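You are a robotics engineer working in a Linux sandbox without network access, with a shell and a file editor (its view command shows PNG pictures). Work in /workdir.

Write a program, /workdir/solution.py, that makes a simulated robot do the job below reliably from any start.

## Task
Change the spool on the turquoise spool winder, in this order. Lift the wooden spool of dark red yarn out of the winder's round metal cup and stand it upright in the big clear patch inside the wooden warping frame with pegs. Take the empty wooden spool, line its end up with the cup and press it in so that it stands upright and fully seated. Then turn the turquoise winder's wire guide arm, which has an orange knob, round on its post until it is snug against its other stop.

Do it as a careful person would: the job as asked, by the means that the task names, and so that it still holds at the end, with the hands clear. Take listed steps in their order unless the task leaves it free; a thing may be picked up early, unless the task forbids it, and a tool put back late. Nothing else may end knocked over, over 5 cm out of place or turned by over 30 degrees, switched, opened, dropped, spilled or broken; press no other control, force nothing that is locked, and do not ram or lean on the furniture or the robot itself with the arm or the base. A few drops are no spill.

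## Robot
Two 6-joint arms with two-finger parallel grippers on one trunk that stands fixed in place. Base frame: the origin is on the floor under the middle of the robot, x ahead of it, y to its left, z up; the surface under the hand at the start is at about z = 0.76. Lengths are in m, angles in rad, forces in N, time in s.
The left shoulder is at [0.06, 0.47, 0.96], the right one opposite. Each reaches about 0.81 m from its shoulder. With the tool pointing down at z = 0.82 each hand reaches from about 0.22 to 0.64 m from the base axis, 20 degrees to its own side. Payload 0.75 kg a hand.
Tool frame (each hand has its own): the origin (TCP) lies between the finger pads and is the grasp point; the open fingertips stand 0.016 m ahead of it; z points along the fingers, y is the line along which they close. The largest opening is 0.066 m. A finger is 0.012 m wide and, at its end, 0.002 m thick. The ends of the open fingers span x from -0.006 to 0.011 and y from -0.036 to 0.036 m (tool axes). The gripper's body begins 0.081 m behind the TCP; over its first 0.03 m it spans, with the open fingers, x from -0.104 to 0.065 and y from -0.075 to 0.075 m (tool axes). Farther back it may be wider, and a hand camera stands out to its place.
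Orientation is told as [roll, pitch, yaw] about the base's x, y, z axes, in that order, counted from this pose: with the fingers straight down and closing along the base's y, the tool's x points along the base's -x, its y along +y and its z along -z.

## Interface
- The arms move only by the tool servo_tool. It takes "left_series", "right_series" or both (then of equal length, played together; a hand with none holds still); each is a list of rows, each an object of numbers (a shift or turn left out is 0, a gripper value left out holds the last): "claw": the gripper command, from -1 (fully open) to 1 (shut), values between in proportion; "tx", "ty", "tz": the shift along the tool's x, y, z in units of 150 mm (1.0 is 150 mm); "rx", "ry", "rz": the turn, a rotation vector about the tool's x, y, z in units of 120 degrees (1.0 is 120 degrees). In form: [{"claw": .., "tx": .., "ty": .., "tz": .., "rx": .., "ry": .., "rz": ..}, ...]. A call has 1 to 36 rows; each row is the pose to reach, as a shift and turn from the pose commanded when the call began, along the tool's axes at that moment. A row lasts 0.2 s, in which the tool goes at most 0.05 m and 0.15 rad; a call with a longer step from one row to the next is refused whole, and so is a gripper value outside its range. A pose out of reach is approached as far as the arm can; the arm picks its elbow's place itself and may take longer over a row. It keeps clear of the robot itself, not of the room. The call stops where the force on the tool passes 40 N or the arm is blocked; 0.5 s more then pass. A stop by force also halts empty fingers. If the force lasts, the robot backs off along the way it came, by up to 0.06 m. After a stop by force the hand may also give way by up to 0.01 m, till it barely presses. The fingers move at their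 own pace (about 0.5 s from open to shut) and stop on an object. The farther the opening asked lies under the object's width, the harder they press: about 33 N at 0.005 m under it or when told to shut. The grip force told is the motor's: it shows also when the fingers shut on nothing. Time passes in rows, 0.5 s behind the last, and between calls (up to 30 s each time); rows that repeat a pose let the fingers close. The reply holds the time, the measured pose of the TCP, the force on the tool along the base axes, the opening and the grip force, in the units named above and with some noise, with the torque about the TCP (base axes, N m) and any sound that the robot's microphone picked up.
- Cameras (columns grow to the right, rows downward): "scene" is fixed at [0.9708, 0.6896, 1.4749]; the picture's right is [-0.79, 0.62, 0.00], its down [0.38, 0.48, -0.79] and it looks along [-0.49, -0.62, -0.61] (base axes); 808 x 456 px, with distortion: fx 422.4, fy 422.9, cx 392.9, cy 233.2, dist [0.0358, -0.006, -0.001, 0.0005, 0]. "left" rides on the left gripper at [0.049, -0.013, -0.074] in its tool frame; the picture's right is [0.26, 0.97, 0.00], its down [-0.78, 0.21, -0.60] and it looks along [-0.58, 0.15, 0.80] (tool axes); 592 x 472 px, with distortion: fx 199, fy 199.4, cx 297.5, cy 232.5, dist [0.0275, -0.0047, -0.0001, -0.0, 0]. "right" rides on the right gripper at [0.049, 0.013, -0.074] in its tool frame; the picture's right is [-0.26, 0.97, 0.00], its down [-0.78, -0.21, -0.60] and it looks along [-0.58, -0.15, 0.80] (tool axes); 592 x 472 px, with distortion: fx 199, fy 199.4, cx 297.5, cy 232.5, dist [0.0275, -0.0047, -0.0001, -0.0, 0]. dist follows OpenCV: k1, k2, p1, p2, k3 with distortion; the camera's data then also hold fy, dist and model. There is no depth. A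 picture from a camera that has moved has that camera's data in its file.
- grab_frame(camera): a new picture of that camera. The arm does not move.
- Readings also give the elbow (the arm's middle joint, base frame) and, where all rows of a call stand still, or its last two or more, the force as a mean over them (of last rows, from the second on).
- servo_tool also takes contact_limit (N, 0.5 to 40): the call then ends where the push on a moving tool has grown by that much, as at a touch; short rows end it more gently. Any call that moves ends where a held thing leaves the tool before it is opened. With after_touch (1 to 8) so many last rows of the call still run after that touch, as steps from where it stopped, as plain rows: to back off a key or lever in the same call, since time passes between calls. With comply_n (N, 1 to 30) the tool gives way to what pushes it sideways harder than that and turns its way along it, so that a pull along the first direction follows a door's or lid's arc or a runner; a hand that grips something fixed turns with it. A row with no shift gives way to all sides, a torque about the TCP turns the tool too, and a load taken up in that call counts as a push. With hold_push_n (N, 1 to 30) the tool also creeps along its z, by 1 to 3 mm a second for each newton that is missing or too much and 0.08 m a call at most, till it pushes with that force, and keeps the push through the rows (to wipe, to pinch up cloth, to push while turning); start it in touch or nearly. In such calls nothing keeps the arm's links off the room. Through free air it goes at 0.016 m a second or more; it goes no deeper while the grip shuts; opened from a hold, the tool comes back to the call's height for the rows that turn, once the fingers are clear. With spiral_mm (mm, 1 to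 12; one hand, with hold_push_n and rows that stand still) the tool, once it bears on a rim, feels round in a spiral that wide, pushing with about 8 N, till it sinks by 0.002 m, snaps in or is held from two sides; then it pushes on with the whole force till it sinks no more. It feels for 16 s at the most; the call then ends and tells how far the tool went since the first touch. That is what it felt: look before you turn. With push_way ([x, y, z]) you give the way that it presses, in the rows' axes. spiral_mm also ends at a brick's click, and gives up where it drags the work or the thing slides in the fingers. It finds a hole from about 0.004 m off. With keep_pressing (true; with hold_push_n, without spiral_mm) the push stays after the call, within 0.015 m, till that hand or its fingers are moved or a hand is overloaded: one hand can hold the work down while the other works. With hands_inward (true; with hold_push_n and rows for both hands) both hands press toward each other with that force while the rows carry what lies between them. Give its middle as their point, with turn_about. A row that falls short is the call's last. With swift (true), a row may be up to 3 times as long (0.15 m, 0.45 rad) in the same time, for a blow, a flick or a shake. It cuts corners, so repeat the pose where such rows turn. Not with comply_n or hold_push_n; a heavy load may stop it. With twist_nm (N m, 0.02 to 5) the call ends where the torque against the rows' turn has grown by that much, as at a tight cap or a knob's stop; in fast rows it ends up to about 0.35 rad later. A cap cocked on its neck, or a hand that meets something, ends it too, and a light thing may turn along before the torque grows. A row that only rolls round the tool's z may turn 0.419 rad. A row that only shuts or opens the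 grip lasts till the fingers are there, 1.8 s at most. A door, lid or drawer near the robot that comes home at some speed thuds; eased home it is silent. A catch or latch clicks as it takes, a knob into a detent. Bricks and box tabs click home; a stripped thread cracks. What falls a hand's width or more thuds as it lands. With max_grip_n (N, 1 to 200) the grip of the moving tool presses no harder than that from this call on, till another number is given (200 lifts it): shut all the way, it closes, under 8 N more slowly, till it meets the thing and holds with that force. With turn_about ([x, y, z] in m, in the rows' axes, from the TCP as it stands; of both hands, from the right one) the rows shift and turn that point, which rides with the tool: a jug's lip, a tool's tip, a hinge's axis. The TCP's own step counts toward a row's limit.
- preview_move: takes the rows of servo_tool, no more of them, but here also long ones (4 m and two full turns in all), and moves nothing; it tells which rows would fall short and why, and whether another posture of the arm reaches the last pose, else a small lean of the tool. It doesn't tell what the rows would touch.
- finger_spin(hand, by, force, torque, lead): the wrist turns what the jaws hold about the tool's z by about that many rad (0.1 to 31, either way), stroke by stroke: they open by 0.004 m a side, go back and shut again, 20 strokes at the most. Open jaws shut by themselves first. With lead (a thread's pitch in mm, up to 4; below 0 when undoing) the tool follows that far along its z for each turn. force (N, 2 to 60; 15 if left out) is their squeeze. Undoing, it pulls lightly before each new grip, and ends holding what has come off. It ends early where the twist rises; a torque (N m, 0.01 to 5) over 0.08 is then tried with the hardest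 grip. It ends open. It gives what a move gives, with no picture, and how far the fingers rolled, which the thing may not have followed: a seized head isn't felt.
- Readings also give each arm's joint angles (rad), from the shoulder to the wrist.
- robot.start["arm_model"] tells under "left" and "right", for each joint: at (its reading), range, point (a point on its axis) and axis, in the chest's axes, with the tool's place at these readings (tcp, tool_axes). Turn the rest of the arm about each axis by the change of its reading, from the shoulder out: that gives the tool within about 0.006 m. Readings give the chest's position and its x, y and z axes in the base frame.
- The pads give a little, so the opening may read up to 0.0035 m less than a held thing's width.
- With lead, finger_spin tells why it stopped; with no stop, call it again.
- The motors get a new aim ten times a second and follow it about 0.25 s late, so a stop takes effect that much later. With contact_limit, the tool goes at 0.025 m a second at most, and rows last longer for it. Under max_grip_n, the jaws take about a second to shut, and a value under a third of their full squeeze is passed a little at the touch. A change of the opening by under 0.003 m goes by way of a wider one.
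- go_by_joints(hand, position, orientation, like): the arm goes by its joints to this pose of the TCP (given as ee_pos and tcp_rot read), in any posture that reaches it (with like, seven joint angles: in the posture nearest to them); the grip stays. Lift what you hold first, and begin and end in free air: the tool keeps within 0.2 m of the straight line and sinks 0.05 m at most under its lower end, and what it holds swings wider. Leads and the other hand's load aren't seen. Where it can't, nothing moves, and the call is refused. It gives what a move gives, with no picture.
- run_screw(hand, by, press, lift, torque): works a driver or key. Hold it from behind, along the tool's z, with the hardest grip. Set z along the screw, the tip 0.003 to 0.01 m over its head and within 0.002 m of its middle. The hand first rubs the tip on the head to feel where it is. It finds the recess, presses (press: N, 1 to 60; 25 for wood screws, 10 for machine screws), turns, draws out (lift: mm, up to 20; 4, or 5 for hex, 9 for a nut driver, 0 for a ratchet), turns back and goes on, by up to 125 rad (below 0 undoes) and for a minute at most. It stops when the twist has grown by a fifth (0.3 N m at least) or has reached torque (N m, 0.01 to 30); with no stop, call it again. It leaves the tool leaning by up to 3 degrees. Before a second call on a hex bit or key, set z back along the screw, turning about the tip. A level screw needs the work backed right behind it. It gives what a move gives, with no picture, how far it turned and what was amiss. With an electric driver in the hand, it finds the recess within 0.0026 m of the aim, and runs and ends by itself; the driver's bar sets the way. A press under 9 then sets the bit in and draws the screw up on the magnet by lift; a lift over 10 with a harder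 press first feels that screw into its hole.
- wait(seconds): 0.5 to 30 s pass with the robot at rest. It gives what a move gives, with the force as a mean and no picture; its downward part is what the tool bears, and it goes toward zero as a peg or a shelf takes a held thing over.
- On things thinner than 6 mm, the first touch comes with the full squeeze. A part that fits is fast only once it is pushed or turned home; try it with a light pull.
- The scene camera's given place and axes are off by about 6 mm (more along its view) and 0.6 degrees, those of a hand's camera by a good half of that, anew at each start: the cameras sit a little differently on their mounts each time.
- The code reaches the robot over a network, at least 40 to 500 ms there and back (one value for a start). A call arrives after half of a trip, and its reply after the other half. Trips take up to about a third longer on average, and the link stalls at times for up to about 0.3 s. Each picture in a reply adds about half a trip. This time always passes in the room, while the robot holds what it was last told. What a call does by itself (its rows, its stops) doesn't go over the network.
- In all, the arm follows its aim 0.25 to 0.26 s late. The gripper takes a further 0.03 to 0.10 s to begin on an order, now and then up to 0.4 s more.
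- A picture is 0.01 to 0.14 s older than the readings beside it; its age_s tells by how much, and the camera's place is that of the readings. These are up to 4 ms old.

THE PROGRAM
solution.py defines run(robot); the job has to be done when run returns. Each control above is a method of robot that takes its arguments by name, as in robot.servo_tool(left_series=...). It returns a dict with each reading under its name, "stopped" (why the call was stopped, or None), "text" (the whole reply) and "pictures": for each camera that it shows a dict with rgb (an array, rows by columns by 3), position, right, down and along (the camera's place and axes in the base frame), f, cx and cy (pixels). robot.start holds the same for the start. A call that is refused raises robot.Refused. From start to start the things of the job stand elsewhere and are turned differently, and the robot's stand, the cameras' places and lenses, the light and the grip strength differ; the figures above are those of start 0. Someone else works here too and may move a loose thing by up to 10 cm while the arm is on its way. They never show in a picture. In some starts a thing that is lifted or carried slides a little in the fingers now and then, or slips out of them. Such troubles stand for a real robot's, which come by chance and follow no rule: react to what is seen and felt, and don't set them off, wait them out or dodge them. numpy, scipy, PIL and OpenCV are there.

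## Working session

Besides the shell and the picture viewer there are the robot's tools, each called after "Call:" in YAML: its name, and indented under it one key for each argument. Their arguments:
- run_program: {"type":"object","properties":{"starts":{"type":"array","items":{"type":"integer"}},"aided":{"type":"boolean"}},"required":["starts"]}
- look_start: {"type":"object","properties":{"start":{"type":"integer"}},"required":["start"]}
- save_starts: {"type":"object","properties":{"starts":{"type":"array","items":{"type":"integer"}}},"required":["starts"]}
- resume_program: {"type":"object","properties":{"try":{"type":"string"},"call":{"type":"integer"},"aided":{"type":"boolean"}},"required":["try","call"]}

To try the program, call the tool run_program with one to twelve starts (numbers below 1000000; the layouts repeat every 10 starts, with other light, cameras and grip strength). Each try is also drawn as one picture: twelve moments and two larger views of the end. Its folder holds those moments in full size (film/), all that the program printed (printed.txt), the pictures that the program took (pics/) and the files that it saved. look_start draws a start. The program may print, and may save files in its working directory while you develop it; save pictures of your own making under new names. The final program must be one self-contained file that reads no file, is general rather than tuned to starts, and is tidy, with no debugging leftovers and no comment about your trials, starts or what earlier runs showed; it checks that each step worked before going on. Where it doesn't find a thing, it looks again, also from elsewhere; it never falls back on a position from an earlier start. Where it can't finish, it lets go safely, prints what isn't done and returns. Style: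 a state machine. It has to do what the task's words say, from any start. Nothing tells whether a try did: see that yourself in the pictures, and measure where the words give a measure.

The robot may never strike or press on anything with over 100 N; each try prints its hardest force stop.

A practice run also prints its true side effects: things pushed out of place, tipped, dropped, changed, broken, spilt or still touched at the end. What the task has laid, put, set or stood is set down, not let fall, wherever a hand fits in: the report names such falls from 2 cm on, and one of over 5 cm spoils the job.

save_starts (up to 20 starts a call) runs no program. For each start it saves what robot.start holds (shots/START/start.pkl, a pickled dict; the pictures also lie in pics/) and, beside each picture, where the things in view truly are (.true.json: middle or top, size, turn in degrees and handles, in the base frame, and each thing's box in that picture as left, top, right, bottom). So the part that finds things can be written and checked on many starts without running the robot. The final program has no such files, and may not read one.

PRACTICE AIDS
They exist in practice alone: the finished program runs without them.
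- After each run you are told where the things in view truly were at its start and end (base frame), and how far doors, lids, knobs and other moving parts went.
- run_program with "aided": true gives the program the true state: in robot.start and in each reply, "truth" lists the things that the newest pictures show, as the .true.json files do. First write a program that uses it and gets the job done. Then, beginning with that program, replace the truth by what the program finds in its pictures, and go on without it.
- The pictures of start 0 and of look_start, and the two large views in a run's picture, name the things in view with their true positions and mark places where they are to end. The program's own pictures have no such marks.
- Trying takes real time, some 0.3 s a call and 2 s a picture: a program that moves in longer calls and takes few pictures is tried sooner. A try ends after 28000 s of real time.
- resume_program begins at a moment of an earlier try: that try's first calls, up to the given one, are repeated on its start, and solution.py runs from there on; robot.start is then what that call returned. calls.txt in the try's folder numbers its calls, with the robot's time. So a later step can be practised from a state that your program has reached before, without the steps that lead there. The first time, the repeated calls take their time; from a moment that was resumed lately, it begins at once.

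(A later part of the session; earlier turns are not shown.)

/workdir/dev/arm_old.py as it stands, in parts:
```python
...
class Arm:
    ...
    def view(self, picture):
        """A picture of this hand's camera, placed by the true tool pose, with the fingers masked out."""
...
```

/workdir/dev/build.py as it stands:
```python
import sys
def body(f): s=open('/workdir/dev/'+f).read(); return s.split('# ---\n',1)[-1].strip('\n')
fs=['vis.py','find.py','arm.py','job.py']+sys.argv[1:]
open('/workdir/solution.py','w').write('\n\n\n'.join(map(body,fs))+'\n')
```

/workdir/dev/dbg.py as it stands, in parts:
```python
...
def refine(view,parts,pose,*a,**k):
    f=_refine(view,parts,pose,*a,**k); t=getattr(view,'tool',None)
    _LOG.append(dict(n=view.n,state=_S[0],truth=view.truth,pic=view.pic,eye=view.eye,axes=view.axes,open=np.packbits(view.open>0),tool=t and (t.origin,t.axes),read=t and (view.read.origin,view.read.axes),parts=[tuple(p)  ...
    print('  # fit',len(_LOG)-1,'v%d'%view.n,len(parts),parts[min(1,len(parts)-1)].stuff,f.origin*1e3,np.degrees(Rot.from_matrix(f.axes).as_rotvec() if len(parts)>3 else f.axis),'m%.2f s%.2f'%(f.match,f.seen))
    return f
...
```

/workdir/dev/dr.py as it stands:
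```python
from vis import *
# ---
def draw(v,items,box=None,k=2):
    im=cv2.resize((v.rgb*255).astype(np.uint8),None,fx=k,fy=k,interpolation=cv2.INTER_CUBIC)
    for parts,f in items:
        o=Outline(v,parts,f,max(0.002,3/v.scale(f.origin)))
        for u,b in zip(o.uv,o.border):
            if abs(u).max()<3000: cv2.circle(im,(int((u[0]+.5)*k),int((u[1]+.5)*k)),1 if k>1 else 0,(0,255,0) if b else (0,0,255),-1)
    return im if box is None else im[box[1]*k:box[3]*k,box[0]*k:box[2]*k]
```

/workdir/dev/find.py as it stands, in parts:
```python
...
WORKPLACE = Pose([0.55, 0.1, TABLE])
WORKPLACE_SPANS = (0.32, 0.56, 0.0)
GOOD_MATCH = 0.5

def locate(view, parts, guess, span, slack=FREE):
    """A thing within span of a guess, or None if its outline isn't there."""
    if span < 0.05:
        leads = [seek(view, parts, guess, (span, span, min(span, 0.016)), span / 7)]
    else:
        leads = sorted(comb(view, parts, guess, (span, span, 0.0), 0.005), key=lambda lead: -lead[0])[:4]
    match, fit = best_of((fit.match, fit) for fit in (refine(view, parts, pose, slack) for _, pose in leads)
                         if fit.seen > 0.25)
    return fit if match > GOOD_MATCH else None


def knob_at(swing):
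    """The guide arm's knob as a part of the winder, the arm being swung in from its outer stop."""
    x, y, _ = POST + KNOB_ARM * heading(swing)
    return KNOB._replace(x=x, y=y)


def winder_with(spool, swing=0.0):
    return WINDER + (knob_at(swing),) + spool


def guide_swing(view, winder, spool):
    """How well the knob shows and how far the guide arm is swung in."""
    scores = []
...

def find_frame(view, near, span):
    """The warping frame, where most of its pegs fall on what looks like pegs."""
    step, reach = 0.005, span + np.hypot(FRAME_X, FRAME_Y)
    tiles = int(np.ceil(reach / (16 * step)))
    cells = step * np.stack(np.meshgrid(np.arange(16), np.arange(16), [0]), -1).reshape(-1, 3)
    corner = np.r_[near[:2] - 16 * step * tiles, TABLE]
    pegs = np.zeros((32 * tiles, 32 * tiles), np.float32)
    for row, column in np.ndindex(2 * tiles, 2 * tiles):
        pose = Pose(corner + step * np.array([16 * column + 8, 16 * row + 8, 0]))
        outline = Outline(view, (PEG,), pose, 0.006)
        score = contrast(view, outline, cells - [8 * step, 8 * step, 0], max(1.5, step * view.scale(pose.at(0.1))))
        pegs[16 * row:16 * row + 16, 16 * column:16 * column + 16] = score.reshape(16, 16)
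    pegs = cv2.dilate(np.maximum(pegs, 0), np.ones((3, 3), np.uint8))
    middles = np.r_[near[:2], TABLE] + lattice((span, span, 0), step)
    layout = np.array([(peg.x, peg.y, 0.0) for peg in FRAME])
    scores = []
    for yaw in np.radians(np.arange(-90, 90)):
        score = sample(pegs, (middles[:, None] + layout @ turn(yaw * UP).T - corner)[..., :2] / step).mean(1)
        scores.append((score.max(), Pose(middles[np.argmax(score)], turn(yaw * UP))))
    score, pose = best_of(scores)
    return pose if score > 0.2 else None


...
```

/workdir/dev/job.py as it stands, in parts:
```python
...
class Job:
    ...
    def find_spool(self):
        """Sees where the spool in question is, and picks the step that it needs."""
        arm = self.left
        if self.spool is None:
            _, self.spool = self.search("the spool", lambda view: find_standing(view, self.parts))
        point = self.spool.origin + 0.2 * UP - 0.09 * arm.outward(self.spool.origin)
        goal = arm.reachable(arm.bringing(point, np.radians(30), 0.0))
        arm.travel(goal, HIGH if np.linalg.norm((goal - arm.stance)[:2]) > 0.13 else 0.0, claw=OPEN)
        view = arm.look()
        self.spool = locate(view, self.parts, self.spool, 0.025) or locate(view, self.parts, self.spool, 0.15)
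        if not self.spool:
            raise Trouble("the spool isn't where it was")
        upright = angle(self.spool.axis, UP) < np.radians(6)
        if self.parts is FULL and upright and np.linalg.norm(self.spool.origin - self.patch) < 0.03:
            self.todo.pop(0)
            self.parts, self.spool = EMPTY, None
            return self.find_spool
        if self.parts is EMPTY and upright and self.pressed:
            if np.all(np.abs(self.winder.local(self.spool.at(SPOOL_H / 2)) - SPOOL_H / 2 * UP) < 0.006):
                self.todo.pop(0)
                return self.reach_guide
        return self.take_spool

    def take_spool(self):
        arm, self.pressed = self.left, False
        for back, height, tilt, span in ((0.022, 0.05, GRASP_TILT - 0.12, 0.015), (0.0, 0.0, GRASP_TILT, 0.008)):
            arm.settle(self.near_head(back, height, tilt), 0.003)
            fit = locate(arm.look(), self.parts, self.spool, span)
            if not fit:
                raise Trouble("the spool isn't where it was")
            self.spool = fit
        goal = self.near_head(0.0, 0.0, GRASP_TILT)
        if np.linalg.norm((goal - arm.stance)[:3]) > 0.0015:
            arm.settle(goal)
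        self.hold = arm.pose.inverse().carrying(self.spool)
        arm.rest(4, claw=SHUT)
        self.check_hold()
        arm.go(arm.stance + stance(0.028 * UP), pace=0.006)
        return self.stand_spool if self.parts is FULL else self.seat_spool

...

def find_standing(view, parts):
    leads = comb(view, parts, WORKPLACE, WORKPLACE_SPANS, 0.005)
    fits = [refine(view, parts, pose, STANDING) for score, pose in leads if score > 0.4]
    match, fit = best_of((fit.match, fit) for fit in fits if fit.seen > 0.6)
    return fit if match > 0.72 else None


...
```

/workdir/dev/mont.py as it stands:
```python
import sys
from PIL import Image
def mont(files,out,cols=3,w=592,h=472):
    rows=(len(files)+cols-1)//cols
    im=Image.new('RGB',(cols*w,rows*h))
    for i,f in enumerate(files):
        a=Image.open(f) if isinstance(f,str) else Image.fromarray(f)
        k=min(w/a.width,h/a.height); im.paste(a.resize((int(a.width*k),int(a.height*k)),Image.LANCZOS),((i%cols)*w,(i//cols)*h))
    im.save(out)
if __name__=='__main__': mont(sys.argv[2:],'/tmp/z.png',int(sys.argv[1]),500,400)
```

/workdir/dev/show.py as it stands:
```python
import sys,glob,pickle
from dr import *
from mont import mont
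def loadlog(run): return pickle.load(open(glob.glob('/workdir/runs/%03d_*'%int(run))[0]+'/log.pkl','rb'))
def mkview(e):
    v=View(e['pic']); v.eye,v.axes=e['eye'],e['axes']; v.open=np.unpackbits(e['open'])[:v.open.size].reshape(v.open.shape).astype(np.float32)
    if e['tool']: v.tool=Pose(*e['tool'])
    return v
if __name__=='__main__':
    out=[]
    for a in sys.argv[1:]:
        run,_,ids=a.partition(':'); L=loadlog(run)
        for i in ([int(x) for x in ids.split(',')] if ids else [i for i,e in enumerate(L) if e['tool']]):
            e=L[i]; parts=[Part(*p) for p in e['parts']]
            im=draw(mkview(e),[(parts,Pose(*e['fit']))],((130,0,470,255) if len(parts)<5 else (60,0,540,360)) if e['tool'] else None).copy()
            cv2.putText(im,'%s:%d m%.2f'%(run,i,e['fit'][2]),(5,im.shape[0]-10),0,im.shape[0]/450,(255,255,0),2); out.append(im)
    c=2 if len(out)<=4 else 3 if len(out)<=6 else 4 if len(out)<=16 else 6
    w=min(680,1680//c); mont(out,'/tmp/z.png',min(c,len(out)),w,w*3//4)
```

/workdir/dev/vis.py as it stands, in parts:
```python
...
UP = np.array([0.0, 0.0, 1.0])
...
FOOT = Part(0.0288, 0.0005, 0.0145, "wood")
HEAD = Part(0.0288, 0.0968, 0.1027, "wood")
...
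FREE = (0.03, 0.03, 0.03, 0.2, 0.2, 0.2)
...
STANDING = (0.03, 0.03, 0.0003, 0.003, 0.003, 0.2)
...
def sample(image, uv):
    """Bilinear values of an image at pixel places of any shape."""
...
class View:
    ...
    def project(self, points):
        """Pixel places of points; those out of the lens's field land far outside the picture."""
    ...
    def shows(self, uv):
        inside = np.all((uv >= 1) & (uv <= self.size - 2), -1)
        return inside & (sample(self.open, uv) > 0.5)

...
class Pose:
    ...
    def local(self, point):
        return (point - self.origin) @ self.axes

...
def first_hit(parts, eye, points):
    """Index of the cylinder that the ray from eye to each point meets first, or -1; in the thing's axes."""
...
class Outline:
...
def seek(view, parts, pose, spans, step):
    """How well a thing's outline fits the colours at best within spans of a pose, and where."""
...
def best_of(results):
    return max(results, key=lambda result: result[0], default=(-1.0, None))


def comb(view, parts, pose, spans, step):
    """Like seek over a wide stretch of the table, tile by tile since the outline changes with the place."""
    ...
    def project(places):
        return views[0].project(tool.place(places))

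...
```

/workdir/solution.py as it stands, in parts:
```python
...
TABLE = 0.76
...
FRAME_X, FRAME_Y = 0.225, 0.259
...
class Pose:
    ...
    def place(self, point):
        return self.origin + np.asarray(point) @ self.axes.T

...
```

Call:
run_program:
  starts: [0,7,9]
  aided: true

```text
start 0: the program crashed; ended at 9 s after 4 calls; force stops 0; side effects: none; picture: runs/009_start0/film.png
truly, at the start (base frame, m): full spool middle [0.48, -0.08, 0.887], turned -90.0 degrees; space inside the warping board top [0.75, 0.32, 0.76], turned -90.0 degrees; empty spool middle [0.391, 0.205, 0.811], turned -180.0 degrees; spool winder chuck top [0.48, -0.08, 0.836], turned -90.0 degrees; spool winder guide arm middle [0.455, -0.185, 0.89], turned to 0.0 degrees (shut 0.0, open 75.0); spool winder run key middle [0.37, -0.12, 0.824], slid to -0.0 (shut 0.0, open 0.002); counter zero key middle [0.37, -0.055, 0.824], slid to -0.0 (shut 0.0, open 0.002); spool winder chuck middle [0.48, -0.08, 0.835], turned to -0.0 degrees (shut 0.0, open 360.0); spool winder middle [0.44, -0.05, 0.808], turned -90.0 degrees
truly, at the end (base frame, m): full spool middle [0.48, -0.08, 0.887], turned -90.0 degrees; space inside the warping board top [0.75, 0.32, 0.76], turned -90.0 degrees; empty spool middle [0.391, 0.205, 0.811], turned -180.0 degrees; spool winder chuck top [0.48, -0.08, 0.836], turned -90.0 degrees; spool winder guide arm middle [0.455, -0.185, 0.89], turned to 0.0 degrees (shut 0.0, open 75.0); counter zero key middle [0.37, -0.055, 0.824], slid to -0.0 (shut 0.0, open 0.002); spool winder run key middle [0.37, -0.12, 0.824], slid to -0.0 (shut 0.0, open 0.002); spool winder middle [0.44, -0.05, 0.808], turned -90.0 degrees;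 spool winder chuck middle [0.48, -0.08, 0.835], turned to -0.0 degrees (shut 0.0, open 360.0); spool winder cord middle [0.479, -0.358, 0.769]
truly, parts that move: spool winder guide arm turns from 0 (shut) to 75 (open) degrees: 0 at the start, 0 to 0 on the way, 0 at the end; spool winder run key slides from 0 (shut) to 2 (open) mm: -0 at the start, -0 to -0 on the way, -0 at the end; counter zero key slides from 0 (shut) to 2 (open) mm: -0 at the start, -0 to -0 on the way, -0 at the end; spool winder chuck turns from 0 (shut) to 360 (open) degrees: -0 at the start, -0 to -0 on the way, -0 at the end

Traceback (most recent call last):
  File "solution.py", line 1041, in run
    try: _run(robot)
         ~~~~^^^^^^^
  File "solution.py", line 983, in run
    state = state()
  File "solution.py", line 1033, in g
    _S[0]=n; print('  # STATE',n,'cpu %.0f'%_time.process_time()); return f(self)
                                                                          ~^^^^^^
  File "solution.py", line 801, in survey
    self.scene, self.frame = self.search("the warping frame", lambda view: find_frame(view, [0.8, 0.2], 0.3))
                             ~~~~~~~~~~~^^^^^^^^^^^^^^^^^^^^^^^^^^^^^^^^^^^^^^^^^^^^^^^^^^^^^^^^^^^^^^^^^^^^^
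  File "solution.py", line 719, in search
    if found := find(view):
                ~~~~^^^^^^
  File "solution.py", line 801, in <lambda>
    self.scene, self.frame = self.search("the warping frame", lambda view: find_frame(view, [0.8, 0.2], 0.3))
                                                                           ~~~~~~~~~~^^^^^^^^^^^^^^^^^^^^^^^
  File "solution.py", line 406, in find_frame
    corner = np.r_[near[:2] - 16 * step * tiles, TABLE]
                   ~~~~~~~~~^~~~~~~~~~~~~~~~~~~
TypeError: unsupported operand type(s) for -: 'list' and 'float'

start 7: the program crashed; ended at 9 s after 4 calls; force stops 0; side effects: none; picture: runs/009_start7/film.png
truly, at the start (base frame, m): full spool middle [0.43, -0.13, 0.887], turned -90.0 degrees; space inside the warping board top [0.7, 0.27, 0.76], turned -90.0 degrees; empty spool middle [0.387, 0.219, 0.811], turned -34.0 degrees; spool winder chuck top [0.43, -0.13, 0.836], turned -90.0 degrees; spool winder guide arm middle [0.405, -0.235, 0.89], turned to 0.0 degrees (shut 0.0, open 75.0); spool winder run key middle [0.32, -0.17, 0.824], slid to -0.0 (shut 0.0, open 0.002); counter zero key middle [0.32, -0.105, 0.824], slid to -0.0 (shut 0.0, open 0.002); spool winder chuck middle [0.43, -0.13, 0.835], turned to -0.0 degrees (shut 0.0, open 360.0); spool winder middle [0.39, -0.1, 0.808], turned -90.0 degrees; spool winder cord middle [0.429, -0.408, 0.769]; taut yarn hank middle [0.576, 0.15, 0.813], turned -90.0 degrees
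truly, at the end (base frame, m): full spool middle [0.43, -0.13, 0.887], turned -90.0 degrees; space inside the warping board top [0.7, 0.27, 0.76], turned -90.0 degrees; empty spool middle [0.387, 0.219, 0.811], turned -34.0 degrees; spool winder chuck top [0.43, -0.13, 0.836], turned -90.0 degrees; spool winder guide arm middle [0.405, -0.235, 0.89], turned to 0.0 degrees (shut 0.0, open 75.0); counter zero key middle [0.32, -0.105, 0.824], slid to -0.0 (shut 0.0, open 0.002); spool winder chuck middle [0.43, -0.13, 0.835], turned to -0.0 degrees (shut 0.0, open 360.0); spool winder cord middle [0.429, -0.408, 0.769]; spool winder middle [0.39, -0.1, 0.808], turned -90.0 degrees; spool winder run key middle [0.32, -0.17, 0.824], slid to -0.0 (shut 0.0, open 0.002); spool winder plug middle [0.573, -0.47, 0.78], turned -88.0 degrees; taut yarn hank middle [0.576, 0.15, 0.813], turned -90.0 degrees
truly, parts that move: spool winder guide arm turns from 0 (shut) to 75 (open) degrees: 0 at the start, 0 to 0 on the way, 0 at the end; spool winder run key slides from 0 (shut) to 2 (open) mm: -0 at the start, -0 to -0 on the way, -0 at the end; counter zero key slides from 0 (shut) to 2 (open) mm: -0 at the start, -0 to -0 on the way, -0 at the end; spool winder chuck turns from 0 (shut) to 360 (open) degrees: -0 at the start, -0 to -0 on the way, -0 at the end

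Traceback (most recent call last):
  File "solution.py", line 1041, in run
    try: _run(robot)
         ~~~~^^^^^^^
  File "solution.py", line 983, in run
    state = state()
  File "solution.py", line 1033, in g
    _S[0]=n; print('  # STATE',n,'cpu %.0f'%_time.process_time()); return f(self)
                                                                          ~^^^^^^
  File "solution.py", line 801, in survey
    self.scene, self.frame = self.search("the warping frame", lambda view: find_frame(view, [0.8, 0.2], 0.3))
                             ~~~~~~~~~~~^^^^^^^^^^^^^^^^^^^^^^^^^^^^^^^^^^^^^^^^^^^^^^^^^^^^^^^^^^^^^^^^^^^^^
  File "solution.py", line 719, in search
    if found := find(view):
                ~~~~^^^^^^
  File "solution.py", line 801, in <lambda>
    self.scene, self.frame = self.search("the warping frame", lambda view: find_frame(view, [0.8, 0.2], 0.3))
                                                                           ~~~~~~~~~~^^^^^^^^^^^^^^^^^^^^^^^
  File "solution.py", line 406, in find_frame
    corner = np.r_[near[:2] - 16 * step * tiles, TABLE]
                   ~~~~~~~~~^~~~~~~~~~~~~~~~~~~
TypeError: unsupported operand type(s) for -: 'list' and 'float'

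start 9: the program crashed; ended at 8 s after 4 calls; force stops 0; side effects: none; picture: runs/009_start9/film.png
truly, at the start (base frame, m): full spool middle [0.43, -0.03, 0.887], turned -90.0 degrees; space inside the warping board top [0.7, 0.37, 0.76], turned -90.0 degrees; empty spool middle [0.289, 0.23, 0.811], turned 59.0 degrees; spool winder chuck top [0.43, -0.03, 0.836], turned -90.0 degrees; spool winder guide arm middle [0.405, -0.135, 0.89], turned to 0.0 degrees (shut 0.0, open 75.0); spool winder run key middle [0.32, -0.07, 0.824], slid to -0.0 (shut 0.0, open 0.002); counter zero key middle [0.32, -0.005, 0.824], slid to -0.0 (shut 0.0, open 0.002); spool winder chuck middle [0.43, -0.03, 0.835], turned to -0.0 degrees (shut 0.0, open 360.0); spool winder middle [0.39, 0.0, 0.808], turned -90.0 degrees; spool winder cord middle [0.429, -0.308, 0.769]; taut yarn hank middle [0.576, 0.25, 0.813], turned -90.0 degrees
truly, at the end (base frame, m): full spool middle [0.43, -0.03, 0.887], turned -90.0 degrees; space inside the warping board top [0.7, 0.37, 0.76], turned -90.0 degrees; empty spool middle [0.289, 0.23, 0.811], turned 59.0 degrees; spool winder chuck top [0.43, -0.03, 0.836], turned -90.0 degrees; spool winder guide arm middle [0.405, -0.135, 0.89], turned to 0.0 degrees (shut 0.0, open 75.0); counter zero key middle [0.32, -0.005, 0.824], slid to -0.0 (shut 0.0, open 0.002); spool winder chuck middle [0.43, -0.03, 0.835], turned to -0.0 degrees (shut 0.0, open 360.0); spool winder middle [0.39, 0.0, 0.808], turned -90.0 degrees; spool winder run key middle [0.32, -0.07, 0.824], slid to -0.0 (shut 0.0, open 0.002); taut yarn hank middle [0.576, 0.25, 0.813], turned -90.0 degrees; spool winder cord middle [0.429, -0.308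, 0.769]; spool winder plug middle [0.573, -0.37, 0.78], turned -88.0 degrees
truly, parts that move: spool winder guide arm turns from 0 (shut) to 75 (open) degrees: 0 at the start, 0 to 0 on the way, 0 at the end; spool winder run key slides from 0 (shut) to 2 (open) mm: -0 at the start, -0 to -0 on the way, -0 at the end; counter zero key slides from 0 (shut) to 2 (open) mm: -0 at the start, -0 to -0 on the way, -0 at the end; spool winder chuck turns from 0 (shut) to 360 (open) degrees: -0 at the start, -0 to -0 on the way, -0 at the end

Traceback (most recent call last):
  File "solution.py", line 1041, in run
    try: _run(robot)
         ~~~~^^^^^^^
  File "solution.py", line 983, in run
    state = state()
  File "solution.py", line 1033, in g
    _S[0]=n; print('  # STATE',n,'cpu %.0f'%_time.process_time()); return f(self)
                                                                          ~^^^^^^
  File "solution.py", line 801, in survey
    self.scene, self.frame = self.search("the warping frame", lambda view: find_frame(view, [0.8, 0.2], 0.3))
                             ~~~~~~~~~~~^^^^^^^^^^^^^^^^^^^^^^^^^^^^^^^^^^^^^^^^^^^^^^^^^^^^^^^^^^^^^^^^^^^^^
  File "solution.py", line 719, in search
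    if found := find(view):
                ~~~~^^^^^^
  File "solution.py", line 801, in <lambda>
    self.scene, self.frame = self.search("the warping frame", lambda view: find_frame(view, [0.8, 0.2], 0.3))
                                                                           ~~~~~~~~~~^^^^^^^^^^^^^^^^^^^^^^^
  File "solution.py", line 406, in find_frame
    corner = np.r_[near[:2] - 16 * step * tiles, TABLE]
                   ~~~~~~~~~^~~~~~~~~~~~~~~~~~~
TypeError: unsupported operand type(s) for -: 'list' and 'float'
```

```bash
cd /workdir/dev; python3 - <<'E'
s=open('find.py').read()
s=s.replace('def find_frame(view, near, span):','def find_frame(view):').replace('''    step, reach = 0.005, span + np.hypot(FRAME_X, FRAME_Y)
''','''    near, span, step = WORKPLACE.place([0.25, 0.1, 0.0]), 0.3, 0.005
    reach = span + np.hypot(FRAME_X, FRAME_Y)
''').replace('np.r_[near[:2], TABLE] + lattice','near + lattice')
open('find.py','w').write(s)
s=open('job.py').read()
s=s.replace('lambda view: find_frame(view, [0.8, 0.2], 0.3)','find_frame')
open('job.py','w').write(s)
E
python3 build.py dbg.py; python3 -m pyflakes ../solution.py 2>&1 | head
```

```text
python3.13: No module named pyflakes
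```

Call:
run_program:
  starts: [7]
  aided: true

```text
start 7: the program ran to its end; ended at 180 s after 78 calls; force stops 0; side effects: none; picture: runs/010_start7/film.png
truly, at the start (base frame, m): full spool middle [0.43, -0.13, 0.887], turned -90.0 degrees; space inside the warping board top [0.7, 0.27, 0.76], turned -90.0 degrees; empty spool middle [0.387, 0.219, 0.811], turned -34.0 degrees; spool winder chuck top [0.43, -0.13, 0.836], turned -90.0 degrees; spool winder guide arm middle [0.405, -0.235, 0.89], turned to 0.0 degrees (shut 0.0, open 75.0); spool winder run key middle [0.32, -0.17, 0.824], slid to -0.0 (shut 0.0, open 0.002); counter zero key middle [0.32, -0.105, 0.824], slid to -0.0 (shut 0.0, open 0.002); spool winder chuck middle [0.43, -0.13, 0.835], turned to -0.0 degrees (shut 0.0, open 360.0); spool winder middle [0.39, -0.1, 0.808], turned -90.0 degrees; spool winder cord middle [0.429, -0.408, 0.769]; taut yarn hank middle [0.576, 0.15, 0.813], turned -90.0 degrees
truly, at the end (base frame, m): full spool middle [0.711, 0.27, 0.812], turned -49.0 degrees; empty spool middle [0.387, 0.219, 0.811], turned -34.0 degrees; spool winder chuck top [0.43, -0.13, 0.836], turned -90.0 degrees; spool winder guide arm middle [0.405, -0.235, 0.89], turned to 0.0 degrees (shut 0.0, open 75.0); spool winder cord middle [0.429, -0.408, 0.769]; spool winder plug middle [0.573, -0.47, 0.78], turned -88.0 degrees; spool winder run key middle [0.32, -0.17, 0.824], slid to -0.0 (shut 0.0, open 0.002)
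truly, parts that move: spool winder guide arm turns from 0 (shut) to 75 (open) degrees: 0 at the start, 0 to 0 on the way, 0 at the end; spool winder run key slides from 0 (shut) to 2 (open) mm: -0 at the start, -0 to -0 on the way, -0 at the end; counter zero key slides from 0 (shut) to 2 (open) mm: -0 at the start, -0 to -0 on the way, -0 at the end; spool winder chuck turns from 0 (shut) to 360 (open) degrees: -0 at the start, -0 to 2.7 on the way, 2.7 at the end
take_spool: the spool isn't where it was
take_spool: the spool isn't where it was
take_spool: the spool isn't where it was
take_spool: the spool isn't where it was
take_spool: the spool isn't where it was
Not done: seat the empty spool in the cup; swing the guide arm in
```

```bash
cd /workdir/runs; grep -v "^fit" 010*/trace.txt | cut -c1-150 | grep -v "^. go"
```

```text
STATE survey cpu 1
CAL left [-0. 0.3 -0.4 -0.7 0.4 1.3] mount [-0.2 -0.4 1.8] -> [432. -122.9 836. ] yaw 0.1 miss 1.2 0.90 0.91 0.93
STATE find_patch cpu 10
clutter [36.7 1.2 82.3 71.8]
STATE find_spool cpu 11
STATE take_spool cpu 11
l rest t53.0 [434.2 -130.5 935.5 50.8 -1.9] F [0 0 0] w53.6/33 f[431 -130 888]/0
HOLD [1.6 0.2 -4.7] tilt 48.7 side -0.6 m0.75
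STATE stand_spool cpu 11
HOLD [1.6 0.2 -4.8] tilt 48.5 side -0.6 m0.75
HOLD [2. 0.8 -5.3] tilt 48.4 side -0.0 m0.74
HOLD [2. 0.3 -5.2] tilt 48.6 side -0.3 m0.77
l rest t85.3 [715.2 273.2 858.8 50.5 -2.4] F [1 -1 -3] w53.6/33 f[711 270 812]/1
l rest t87.0 [715.7 273.6 859.3 50.7 -2.3] F [8 -2 -2] w66.1/0 f[711 270 812]/1
STATE find_spool cpu 13
STATE find_spool cpu 13
STATE take_spool cpu 13
take_spool: the spool isn't where it was
STATE regroup cpu 14
l rest t108.2 [714.7 274.4 858.9 50.7 -1.9] F [1 -1 -3] w66.1/0 f[711 270 812]/1
STATE find_spool cpu 14
STATE take_spool cpu 14
take_spool: the spool isn't where it was
STATE regroup cpu 15
l rest t124.8 [715. 273.1 859.3 50.8 -2. ] F [-3 2 -3] w66.1/0 f[711 270 812]/1
STATE find_spool cpu 15
STATE take_spool cpu 15
take_spool: the spool isn't where it was
STATE regroup cpu 15
l rest t141.6 [715.6 273.6 861.3 51.1 -1.8] F [4 -2 -1] w66.1/0 f[711 270 812]/1
STATE find_spool cpu 15
STATE take_spool cpu 15
take_spool: the spool isn't where it was
STATE regroup cpu 16
l rest t158.3 [715.3 273.3 859.7 51. -1.8] F [4 -1 -1] w66.1/0 f[711 270 812]/1
STATE find_spool cpu 16
STATE take_spool cpu 16
take_spool: the spool isn't where it was
STATE give_up cpu 17
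STATE finish cpu 17
Not done: seat the empty spool in the cup; swing the guide arm in
```

```bash
cd /workdir/dev; export OMP_NUM_THREADS=1; grep -n "^fit\|^l go" ../runs/010*/trace.txt | cut -c1-150 | sed -n '27,72p' | cut -d: -f2-; python3 - <<'E'
from show import *
L=loadlog(10); ids=[i for i,e in enumerate(L) if len(e['parts'])==3 and e['parts'][1][3]=='wood'][:3]; print(ids)
import os; os.system('python3 show.py 10:23,'+','.join(map(str,ids)))
E
```

```text
l go t36.6 [523.2 302.9 1058.9 22.6 0.2] miss [0.9 0.3 -1.1] F [-6 2 -5] w66.1/0 e[387 219 811]/0
fit 23 v8 7 wood [797.4 158.4 755. ] [0. 0.1 0.2] m0.73 s0.78
l go t42.5 [383.1 -50. 1043. 30.7 0.1] miss [0.6 1.9 6.7] F [-12 19 -9] w66.1/0 f[430 -130 887]/0
fit 24 v9 3 yarn [432.9 -123.5 835.4] [-0.3 0.3 57.3] m0.84 s1.00
l go t46.7 [422. -111.9 984.5 44.1 -2.4] miss [0.5 -0.4 1.2] F [6 -11 2] w66.1/0 f[430 -130 887]/0
fit 25 v10 3 yarn [433.2 -123.9 835.6] [-0.3 0.2 57.3] m0.97 s0.76
l go t50.3 [434.2 -130.5 934.9 50.8 -2.2] miss [-0. -0.4 0.8] F [0 -2 -2] w66.1/0 f[430 -130 887]/0
fit 26 v11 3 yarn [433.7 -124.6 836. ] [-1.1 1. 57.3] m0.77 s0.66
fit 27 v12 3 yarn [434.4 -124.3 836.1] [-1.2 0.9 57.3] m0.75 s0.76
fit 28 v12 3 yarn [434.4 -124.3 836.1] [-1.2 0.9 57.3] m0.75 s0.76
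l go t56.9 [433.9 -129.4 955.9 50. -1.9] miss [-0.3 1.1 -7.6] F [4 -6 -4] w53.6/33 f[430 -128 908]/1
fit 29 v13 3 yarn [433.7 -121.8 856.7] [-0.9 0.4 57.3] m0.75 s0.76
fit 30 v13 3 yarn [433.7 -121.8 856.7] [-0.9 0.4 57.3] m0.75 s0.76
l go t64.6 [634.6 296.4 1031.7 48.8 -3. ] miss [-1.6 0.2 -2.2] F [-12 4 -7] w53.6/33 f[630 294 985]/2
fit 31 v14 3 yarn [626.6 301.1 932.4] [0.5 0.5 57.3] m0.75 s0.76
fit 32 v14 3 yarn [626.6 301. 932.4] [0.5 0.6 57.3] m0.74 s0.75
l go t70.0 [713.9 274.8 892.3 49. -2. ] miss [0.8 1.3 -1. ] F [0 1 -2] w53.6/33 f[709 272 845]/1
fit 33 v15 3 yarn [706.6 279.7 793.2] [0.1 -0.5 57.3] m0.76 s0.75
fit 34 v15 3 yarn [706.6 279.7 793.2] [0.1 -0.5 57.3] m0.77 s0.75
l go t73.3 [712.6 272.9 872.7 49.3 -2.6] miss [-0.6 -1.3 -0.6] F [10 -4 -1] w53.6/34 f[708 270 826]/1
l go t75.5 [713.1 274.9 867.5 49.2 -2.3] miss [-0.1 0.7 -0.8] F [-2 2 -3] w53.6/33 f[708 272 821]/1
l go t77.7 [713.5 275. 861.8 49.3 -2.5] miss [0.3 0.8 -1.5] F [4 -1 -2] w53.6/33 f[709 272 815]/1
l go t79.8 [713.1 273.5 858.9 49.3 -2.4] miss [-0.1 -0.7 0.6] F [-6 2 -2] w53.6/33 f[708 271 812]/1
l go t82.0 [714.1 273.1 858.7 50. -2.2] miss [0.9 -1.1 5.4] F [0 -1 0] w53.6/33 f[710 270 812]/1
l go t84.1 [715.2 273.1 858.7 50.4 -2.6] miss [2. -1.1 10.4] F [7 -2 2] w53.6/33 f[711 270 812]/1
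l go t90.2 [716.2 273.5 929.3 50.9 -2.3] miss [0.5 -0.1 0. ] F [19 -5 0] w66.1/0 f[711 270 812]/1
l go t93.3 [628.7 296.3 956.6 30.1 0.1] miss [2.7 -1.1 -4.1] F [14 -4 -2] w66.1/0 f[711 270 812]/1 e[387 219 811]/0
fit 35 v16 3 yarn [707.1 277. 759.5] [0.4 0.3 57.3] m0.95 s1.00
fit 36 v17 3 wood [712.4 262.7 760. ] [0. 0. 57.3] m0.87 s1.00
l go t98.0 [628.4 286.3 965. 30.5 -0.1] miss [-0.6 0.9 4.6] F [-10 3 -2] w66.1/0 f[711 270 812]/1 e[387 219 811]/0
fit 37 v18 3 wood [707.2 277.1 758.8] [0.7 0.2 57.3] m0.74 s1.00
l go t102.0 [693.5 280.7 910.2 43.9 -2.2] miss [0.4 0.9 3.5] F [-13 4 -3] w66.1/0 f[711 270 812]/1
fit 38 v19 3 wood [707.3 276.8 759.2] [0.9 0.2 57.3] m0.67 s0.78
l go t105.6 [714.7 274.7 858.4 50.7 -1.9] miss [0. 0.4 0.7] F [-3 0 -3] w66.1/0 f[711 270 812]/1
fit 39 v20 3 wood [709.1 276.4 759.6] [-0.7 0.6 57.3] m0.46 s0.70
l go t111.3 [715. 274.6 929.3 50.7 -2. ] miss [0.3 0.2 0.4] F [-1 0 -1] w66.1/0 f[711 270 812]/1
l go t114.5 [625.4 297.4 953.5 30. 0.2] miss [1.9 -0.8 -6.1] F [18 -4 0] w66.1/0 f[711 270 812]/1 e[387 219 811]/0
fit 40 v21 3 wood [707.3 276.8 758.7] [0.7 0.2 57.3] m0.72 s1.00
l go t118.5 [693.1 280.6 905.8 43.6 -2.2] miss [-0.1 0.9 -0.8] F [-4 2 -4] w66.1/0 f[711 270 812]/1
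fit 41 v22 3 wood [707.1 276.7 759.5] [0.9 0.3 57.3] m0.66 s0.81
l go t122.2 [714.5 272.8 858.7 50.8 -2. ] miss [-0.1 -1.6 0.7] F [-12 2 -2] w66.1/0 f[711 270 812]/1
fit 42 v23 3 wood [709.1 276.4 759.7] [-0.7 0.6 57.3] m0.47 s0.71
l go t128.1 [714.8 273.4 929.4 50.9 -2.1] miss [-0.2 0.3 0.1] F [10 -3 0] w66.1/0 f[711 270 812]/1
l go t131.2 [626.2 297.4 954.9 29.9 0.2] miss [2.8 -0.7 -5. ] F [16 -5 0] w66.1/0 f[711 270 812]/1 e[387 219 811]/0
fit 43 v24 3 wood [707. 276.8 758.6] [0.7 0.3 57.3] m0.72 s1.00
l go t135.3 [693.8 279.5 906.8 44.1 -2.5] miss [0.9 -0.2 0.2] F [11 -3 0] w66.1/0 f[711 270 812]/1
[36, 37, 38]
```

View /tmp/z.png

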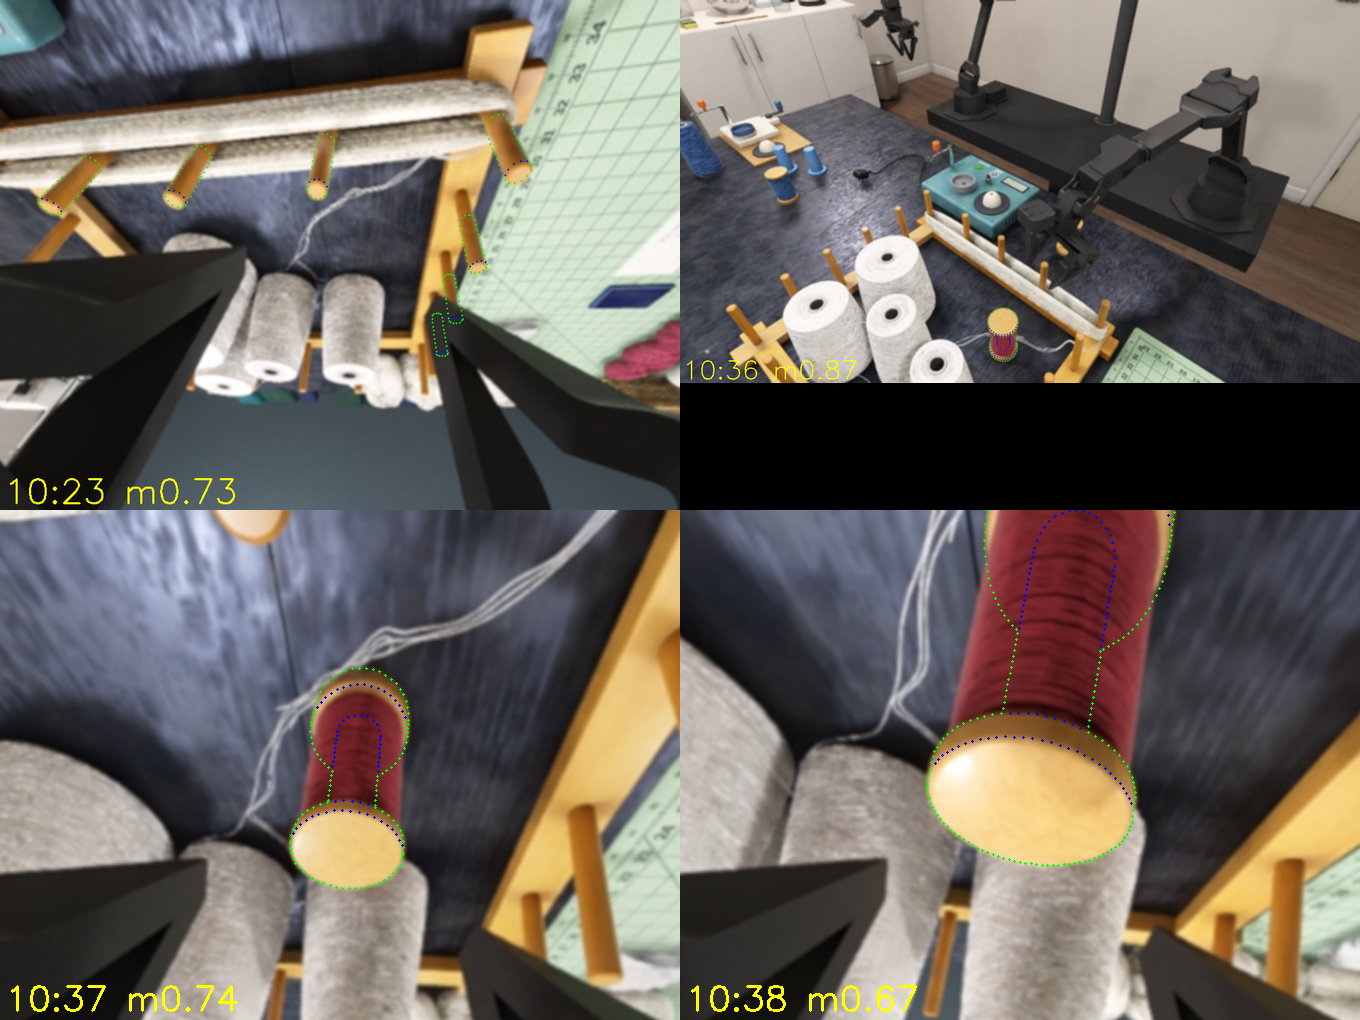

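```bash
cd /workdir/dev; python3 - <<'E'
s=open('find.py').read()
a=s.index('def locate'); b=s.index('def knob_at')
s=s[:a]+'''def locate(view, parts, guess, span, slack=FREE):
    """A thing within span of a guess, or None if its outline isn't there."""
    _, pose = seek(view, parts, guess, (span, span, min(span, 0.016)), span / 7)
    fit = refine(view, parts, pose, slack)
    return fit if fit.match > GOOD_MATCH and fit.seen > 0.25 else None


def middle_shows(view, spool, pose):
    """Whether the middle of a spool has the colour that it should: that tells the spools apart."""
    points = np.linspace(FOOT.high, HEAD.low, 20)[:, None] * UP
    uv = view.project(pose.place(points))
    shown = view.shows(uv) & (first_hit(spool, pose.local(view.eye), points) == 1)
    return shown.sum() > 2 and np.mean(sample(view.stuff[spool[1].stuff], uv[shown])) > 0.45


def find_standing(view, spool, near=WORKPLACE, spans=WORKPLACE_SPANS):
    """A spool that stands on the table."""
    fits = [refine(view, spool, pose, STANDING) for score, pose in comb(view, spool, near, spans, 0.005) if score > 0.35]
    match, fit = best_of((fit.match, fit) for fit in fits if fit.seen > 0.6 and middle_shows(view, spool, fit))
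    return fit if match > 0.6 else None


'''+s[b:]
open('find.py','w').write(s)
s=open('job.py').read()
a=s.index('def find_standing'); b=s.index('def run')
s=s[:a]+s[b:]
s=s.replace('locate(view, self.parts, self.spool, 0.15)','find_standing(view, self.parts)').replace('0.028 * UP','0.034 * UP')
open('job.py','w').write(s)
E
python3 build.py dbg.py; cat > sm.sh <<'E'
for d in /workdir/runs/$1_*; do echo "== $(basename $d)"; grep -v "^fit\|^. go\|^STATE\|^. rest" $d/trace.txt | cut -c1-140; done
E
```

```text
(no output)
```

Call:
run_program:
  starts: [7,9]
  aided: true

```text
start 7: the program ran to its end; ended at 269 s after 109 calls; force stops 0; side effects: none; picture: runs/011_start7/film.png
truly, at the start (base frame, m): full spool middle [0.43, -0.13, 0.887], turned -90.0 degrees; space inside the warping board top [0.7, 0.27, 0.76], turned -90.0 degrees; empty spool middle [0.387, 0.219, 0.811], turned -34.0 degrees; spool winder chuck top [0.43, -0.13, 0.836], turned -90.0 degrees; spool winder guide arm middle [0.405, -0.235, 0.89], turned to 0.0 degrees (shut 0.0, open 75.0); spool winder run key middle [0.32, -0.17, 0.824], slid to -0.0 (shut 0.0, open 0.002); counter zero key middle [0.32, -0.105, 0.824], slid to -0.0 (shut 0.0, open 0.002); spool winder chuck middle [0.43, -0.13, 0.835], turned to -0.0 degrees (shut 0.0, open 360.0); spool winder middle [0.39, -0.1, 0.808], turned -90.0 degrees; spool winder cord middle [0.429, -0.408, 0.769]; taut yarn hank middle [0.576, 0.15, 0.813], turned -90.0 degrees
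truly, at the end (base frame, m): full spool middle [0.712, 0.272, 0.812], turned -49.0 degrees; empty spool middle [0.429, -0.131, 0.887], turned -56.0 degrees; spool winder chuck top [0.43, -0.13, 0.836], turned -90.0 degrees; spool winder guide arm middle [0.386, -0.211, 0.89], turned to 75.0 degrees (shut 0.0, open 75.0); spool winder cord middle [0.429, -0.408, 0.769]; spool winder plug middle [0.573, -0.47, 0.78], turned -88.0 degrees; spool winder run key middle [0.32, -0.17, 0.824], slid to -0.0 (shut 0.0, open 0.002)
truly, parts that move: spool winder guide arm turns from 0 (shut) to 75 (open) degrees: 0 at the start, 0 to 75 on the way, 75 at the end; spool winder run key slides from 0 (shut) to 2 (open) mm: -0 at the start, -0 to -0 on the way, -0 at the end; counter zero key slides from 0 (shut) to 2 (open) mm: -0 at the start, -0 to -0 on the way, -0 at the end; spool winder chuck turns from 0 (shut) to 360 (open) degrees: -0 at the start, -0 to 4.1 on the way, 4.1 at the end
take_spool: the spool isn't where it was
Done.

start 9: the program ran to its end; ended at 191 s after 91 calls; force stops 0; side effects: none; picture: runs/011_start9/film.png
truly, at the start (base frame, m): full spool middle [0.43, -0.03, 0.887], turned -90.0 degrees; space inside the warping board top [0.7, 0.37, 0.76], turned -90.0 degrees; empty spool middle [0.289, 0.23, 0.811], turned 59.0 degrees; spool winder chuck top [0.43, -0.03, 0.836], turned -90.0 degrees; spool winder guide arm middle [0.405, -0.135, 0.89], turned to 0.0 degrees (shut 0.0, open 75.0); spool winder run key middle [0.32, -0.07, 0.824], slid to -0.0 (shut 0.0, open 0.002); counter zero key middle [0.32, -0.005, 0.824], slid to -0.0 (shut 0.0, open 0.002); spool winder chuck middle [0.43, -0.03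, 0.835], turned to -0.0 degrees (shut 0.0, open 360.0); spool winder middle [0.39, 0.0, 0.808], turned -90.0 degrees; spool winder cord middle [0.429, -0.308, 0.769]; taut yarn hank middle [0.576, 0.25, 0.813], turned -90.0 degrees
truly, at the end (base frame, m): full spool middle [0.712, 0.37, 0.812], turned -45.0 degrees; empty spool middle [0.43, -0.032, 0.887], turned 51.0 degrees; spool winder chuck top [0.43, -0.03, 0.836], turned -90.0 degrees; spool winder guide arm middle [0.386, -0.111, 0.89], turned to 75.0 degrees (shut 0.0, open 75.0); spool winder cord middle [0.429, -0.308, 0.769]; spool winder plug middle [0.573, -0.37, 0.78], turned -88.0 degrees
truly, parts that move: spool winder guide arm turns from 0 (shut) to 75 (open) degrees: 0 at the start, 0 to 75 on the way, 75 at the end; spool winder run key slides from 0 (shut) to 2 (open) mm: -0 at the start, -0 to -0 on the way, -0 at the end; counter zero key slides from 0 (shut) to 2 (open) mm: -0 at the start, -0 to -0 on the way, -0 at the end; spool winder chuck turns from 0 (shut) to 360 (open) degrees: -0 at the start, -2.6 to 2.8 on the way, -1.8 at the end
Done.
```

```bash
cd /workdir/dev; sh sm.sh 011
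```

```text
== 011_start7
CAL left [-0. 0.4 -0.4 -0.7 0.4 1.4] mount [-0.2 -0.4 2. ] -> [432. -122.7 836. ] yaw 0.2 miss 1.2 0.91 0.91 0.93
clutter [37.2 1.2 82.4 70.2]
HOLD [-1.4 0.1 -5.6] tilt 48.3 side -0.7 m0.74
HOLD [-1.4 0.1 -5.7] tilt 47.8 side -0.6 m0.79
HOLD [-1. 0.8 -6.2] tilt 47.6 side 0.1 m0.69
HOLD [-1.1 0.5 -5.9] tilt 47.9 side -0.1 m0.73
take_spool: the spool isn't where it was
HOLD [-0.4 1. -0. ] tilt 52.2 side 0.1 m0.74
HOLD [-2.8 1.1 -0.6] tilt 54.2 side 0.4 m0.58
HOLD [-2.6 1.3 -0.8] tilt 54.2 side 0.5 m0.61
HOLD [-2.2 0.9 -1.5] tilt 54.0 side 0.2 m0.64
TAP [4.4 -0.4 13.4]
HOLD [-1.4 0.6 -2.1] tilt 54.3 side -0.3 m0.67
TAP [2.5 -1.3 1.6]
l press t193.8 [431.1 -127. 935.5 55.3 -2.3] F [9 -15 16] w53.2/33 e[428 -129 889]/3
CAL right [-0. -0. 0.6 -1.9 1.1 2.3] mount [0.4 -0.4 5. ] -> [423.6 -124.7 836. ] yaw 0.6 miss 0.8 0.77 0.70 0.78
GUIDE 0.6086697848338001 0.0
GUIDE 0.5651685274564303 75.0
Done.
== 011_start9
CAL left [0. 0. -0.3 1.9 3.6 1.2] mount [-4.2 2.8 7.2] -> [437.8 -24.5 836. ] yaw -0.2 miss 0.9 0.89 0.87 0.91
clutter [34.3 2.4 85.2 70.8]
HOLD [0.1 0.1 -3.5] tilt 48.7 side -0.4 m0.76
HOLD [0.1 0.1 -3.6] tilt 48.7 side -0.4 m0.76
HOLD [-0. 0.3 -3.4] tilt 48.7 side -0.3 m0.73
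HOLD [0.4 0.2 -3.8] tilt 49.0 side -0.0 m0.69
HOLD [1.1 0.9 -1.6] tilt 52.1 side 1.9 m0.68
HOLD [-1. 1.1 -1.3] tilt 54.2 side 2.0 m0.63
HOLD [0.5 1.1 -2.9] tilt 52.8 side 2.9 m0.68
HOLD [1.3 0.3 -5. ] tilt 49.1 side 1.7 m0.73
TAP [4.4 -0.1 0.3]
l press t123.8 [438. -28.1 931. 48.2 -2. ] F [0 2 14] w53.4/33 e[430 -32 887]/0
CAL right [-0. 0. 0.3 0. -3.4 5. ] mount [0. 2.4 2.8] -> [424.4 -16.6 836. ] yaw 1.4 miss 2.5 0.68 0.68 0.71
GUIDE 0.8098939859642172 1.0
GUIDE 0.4677730722630278 76.0
Done.
```

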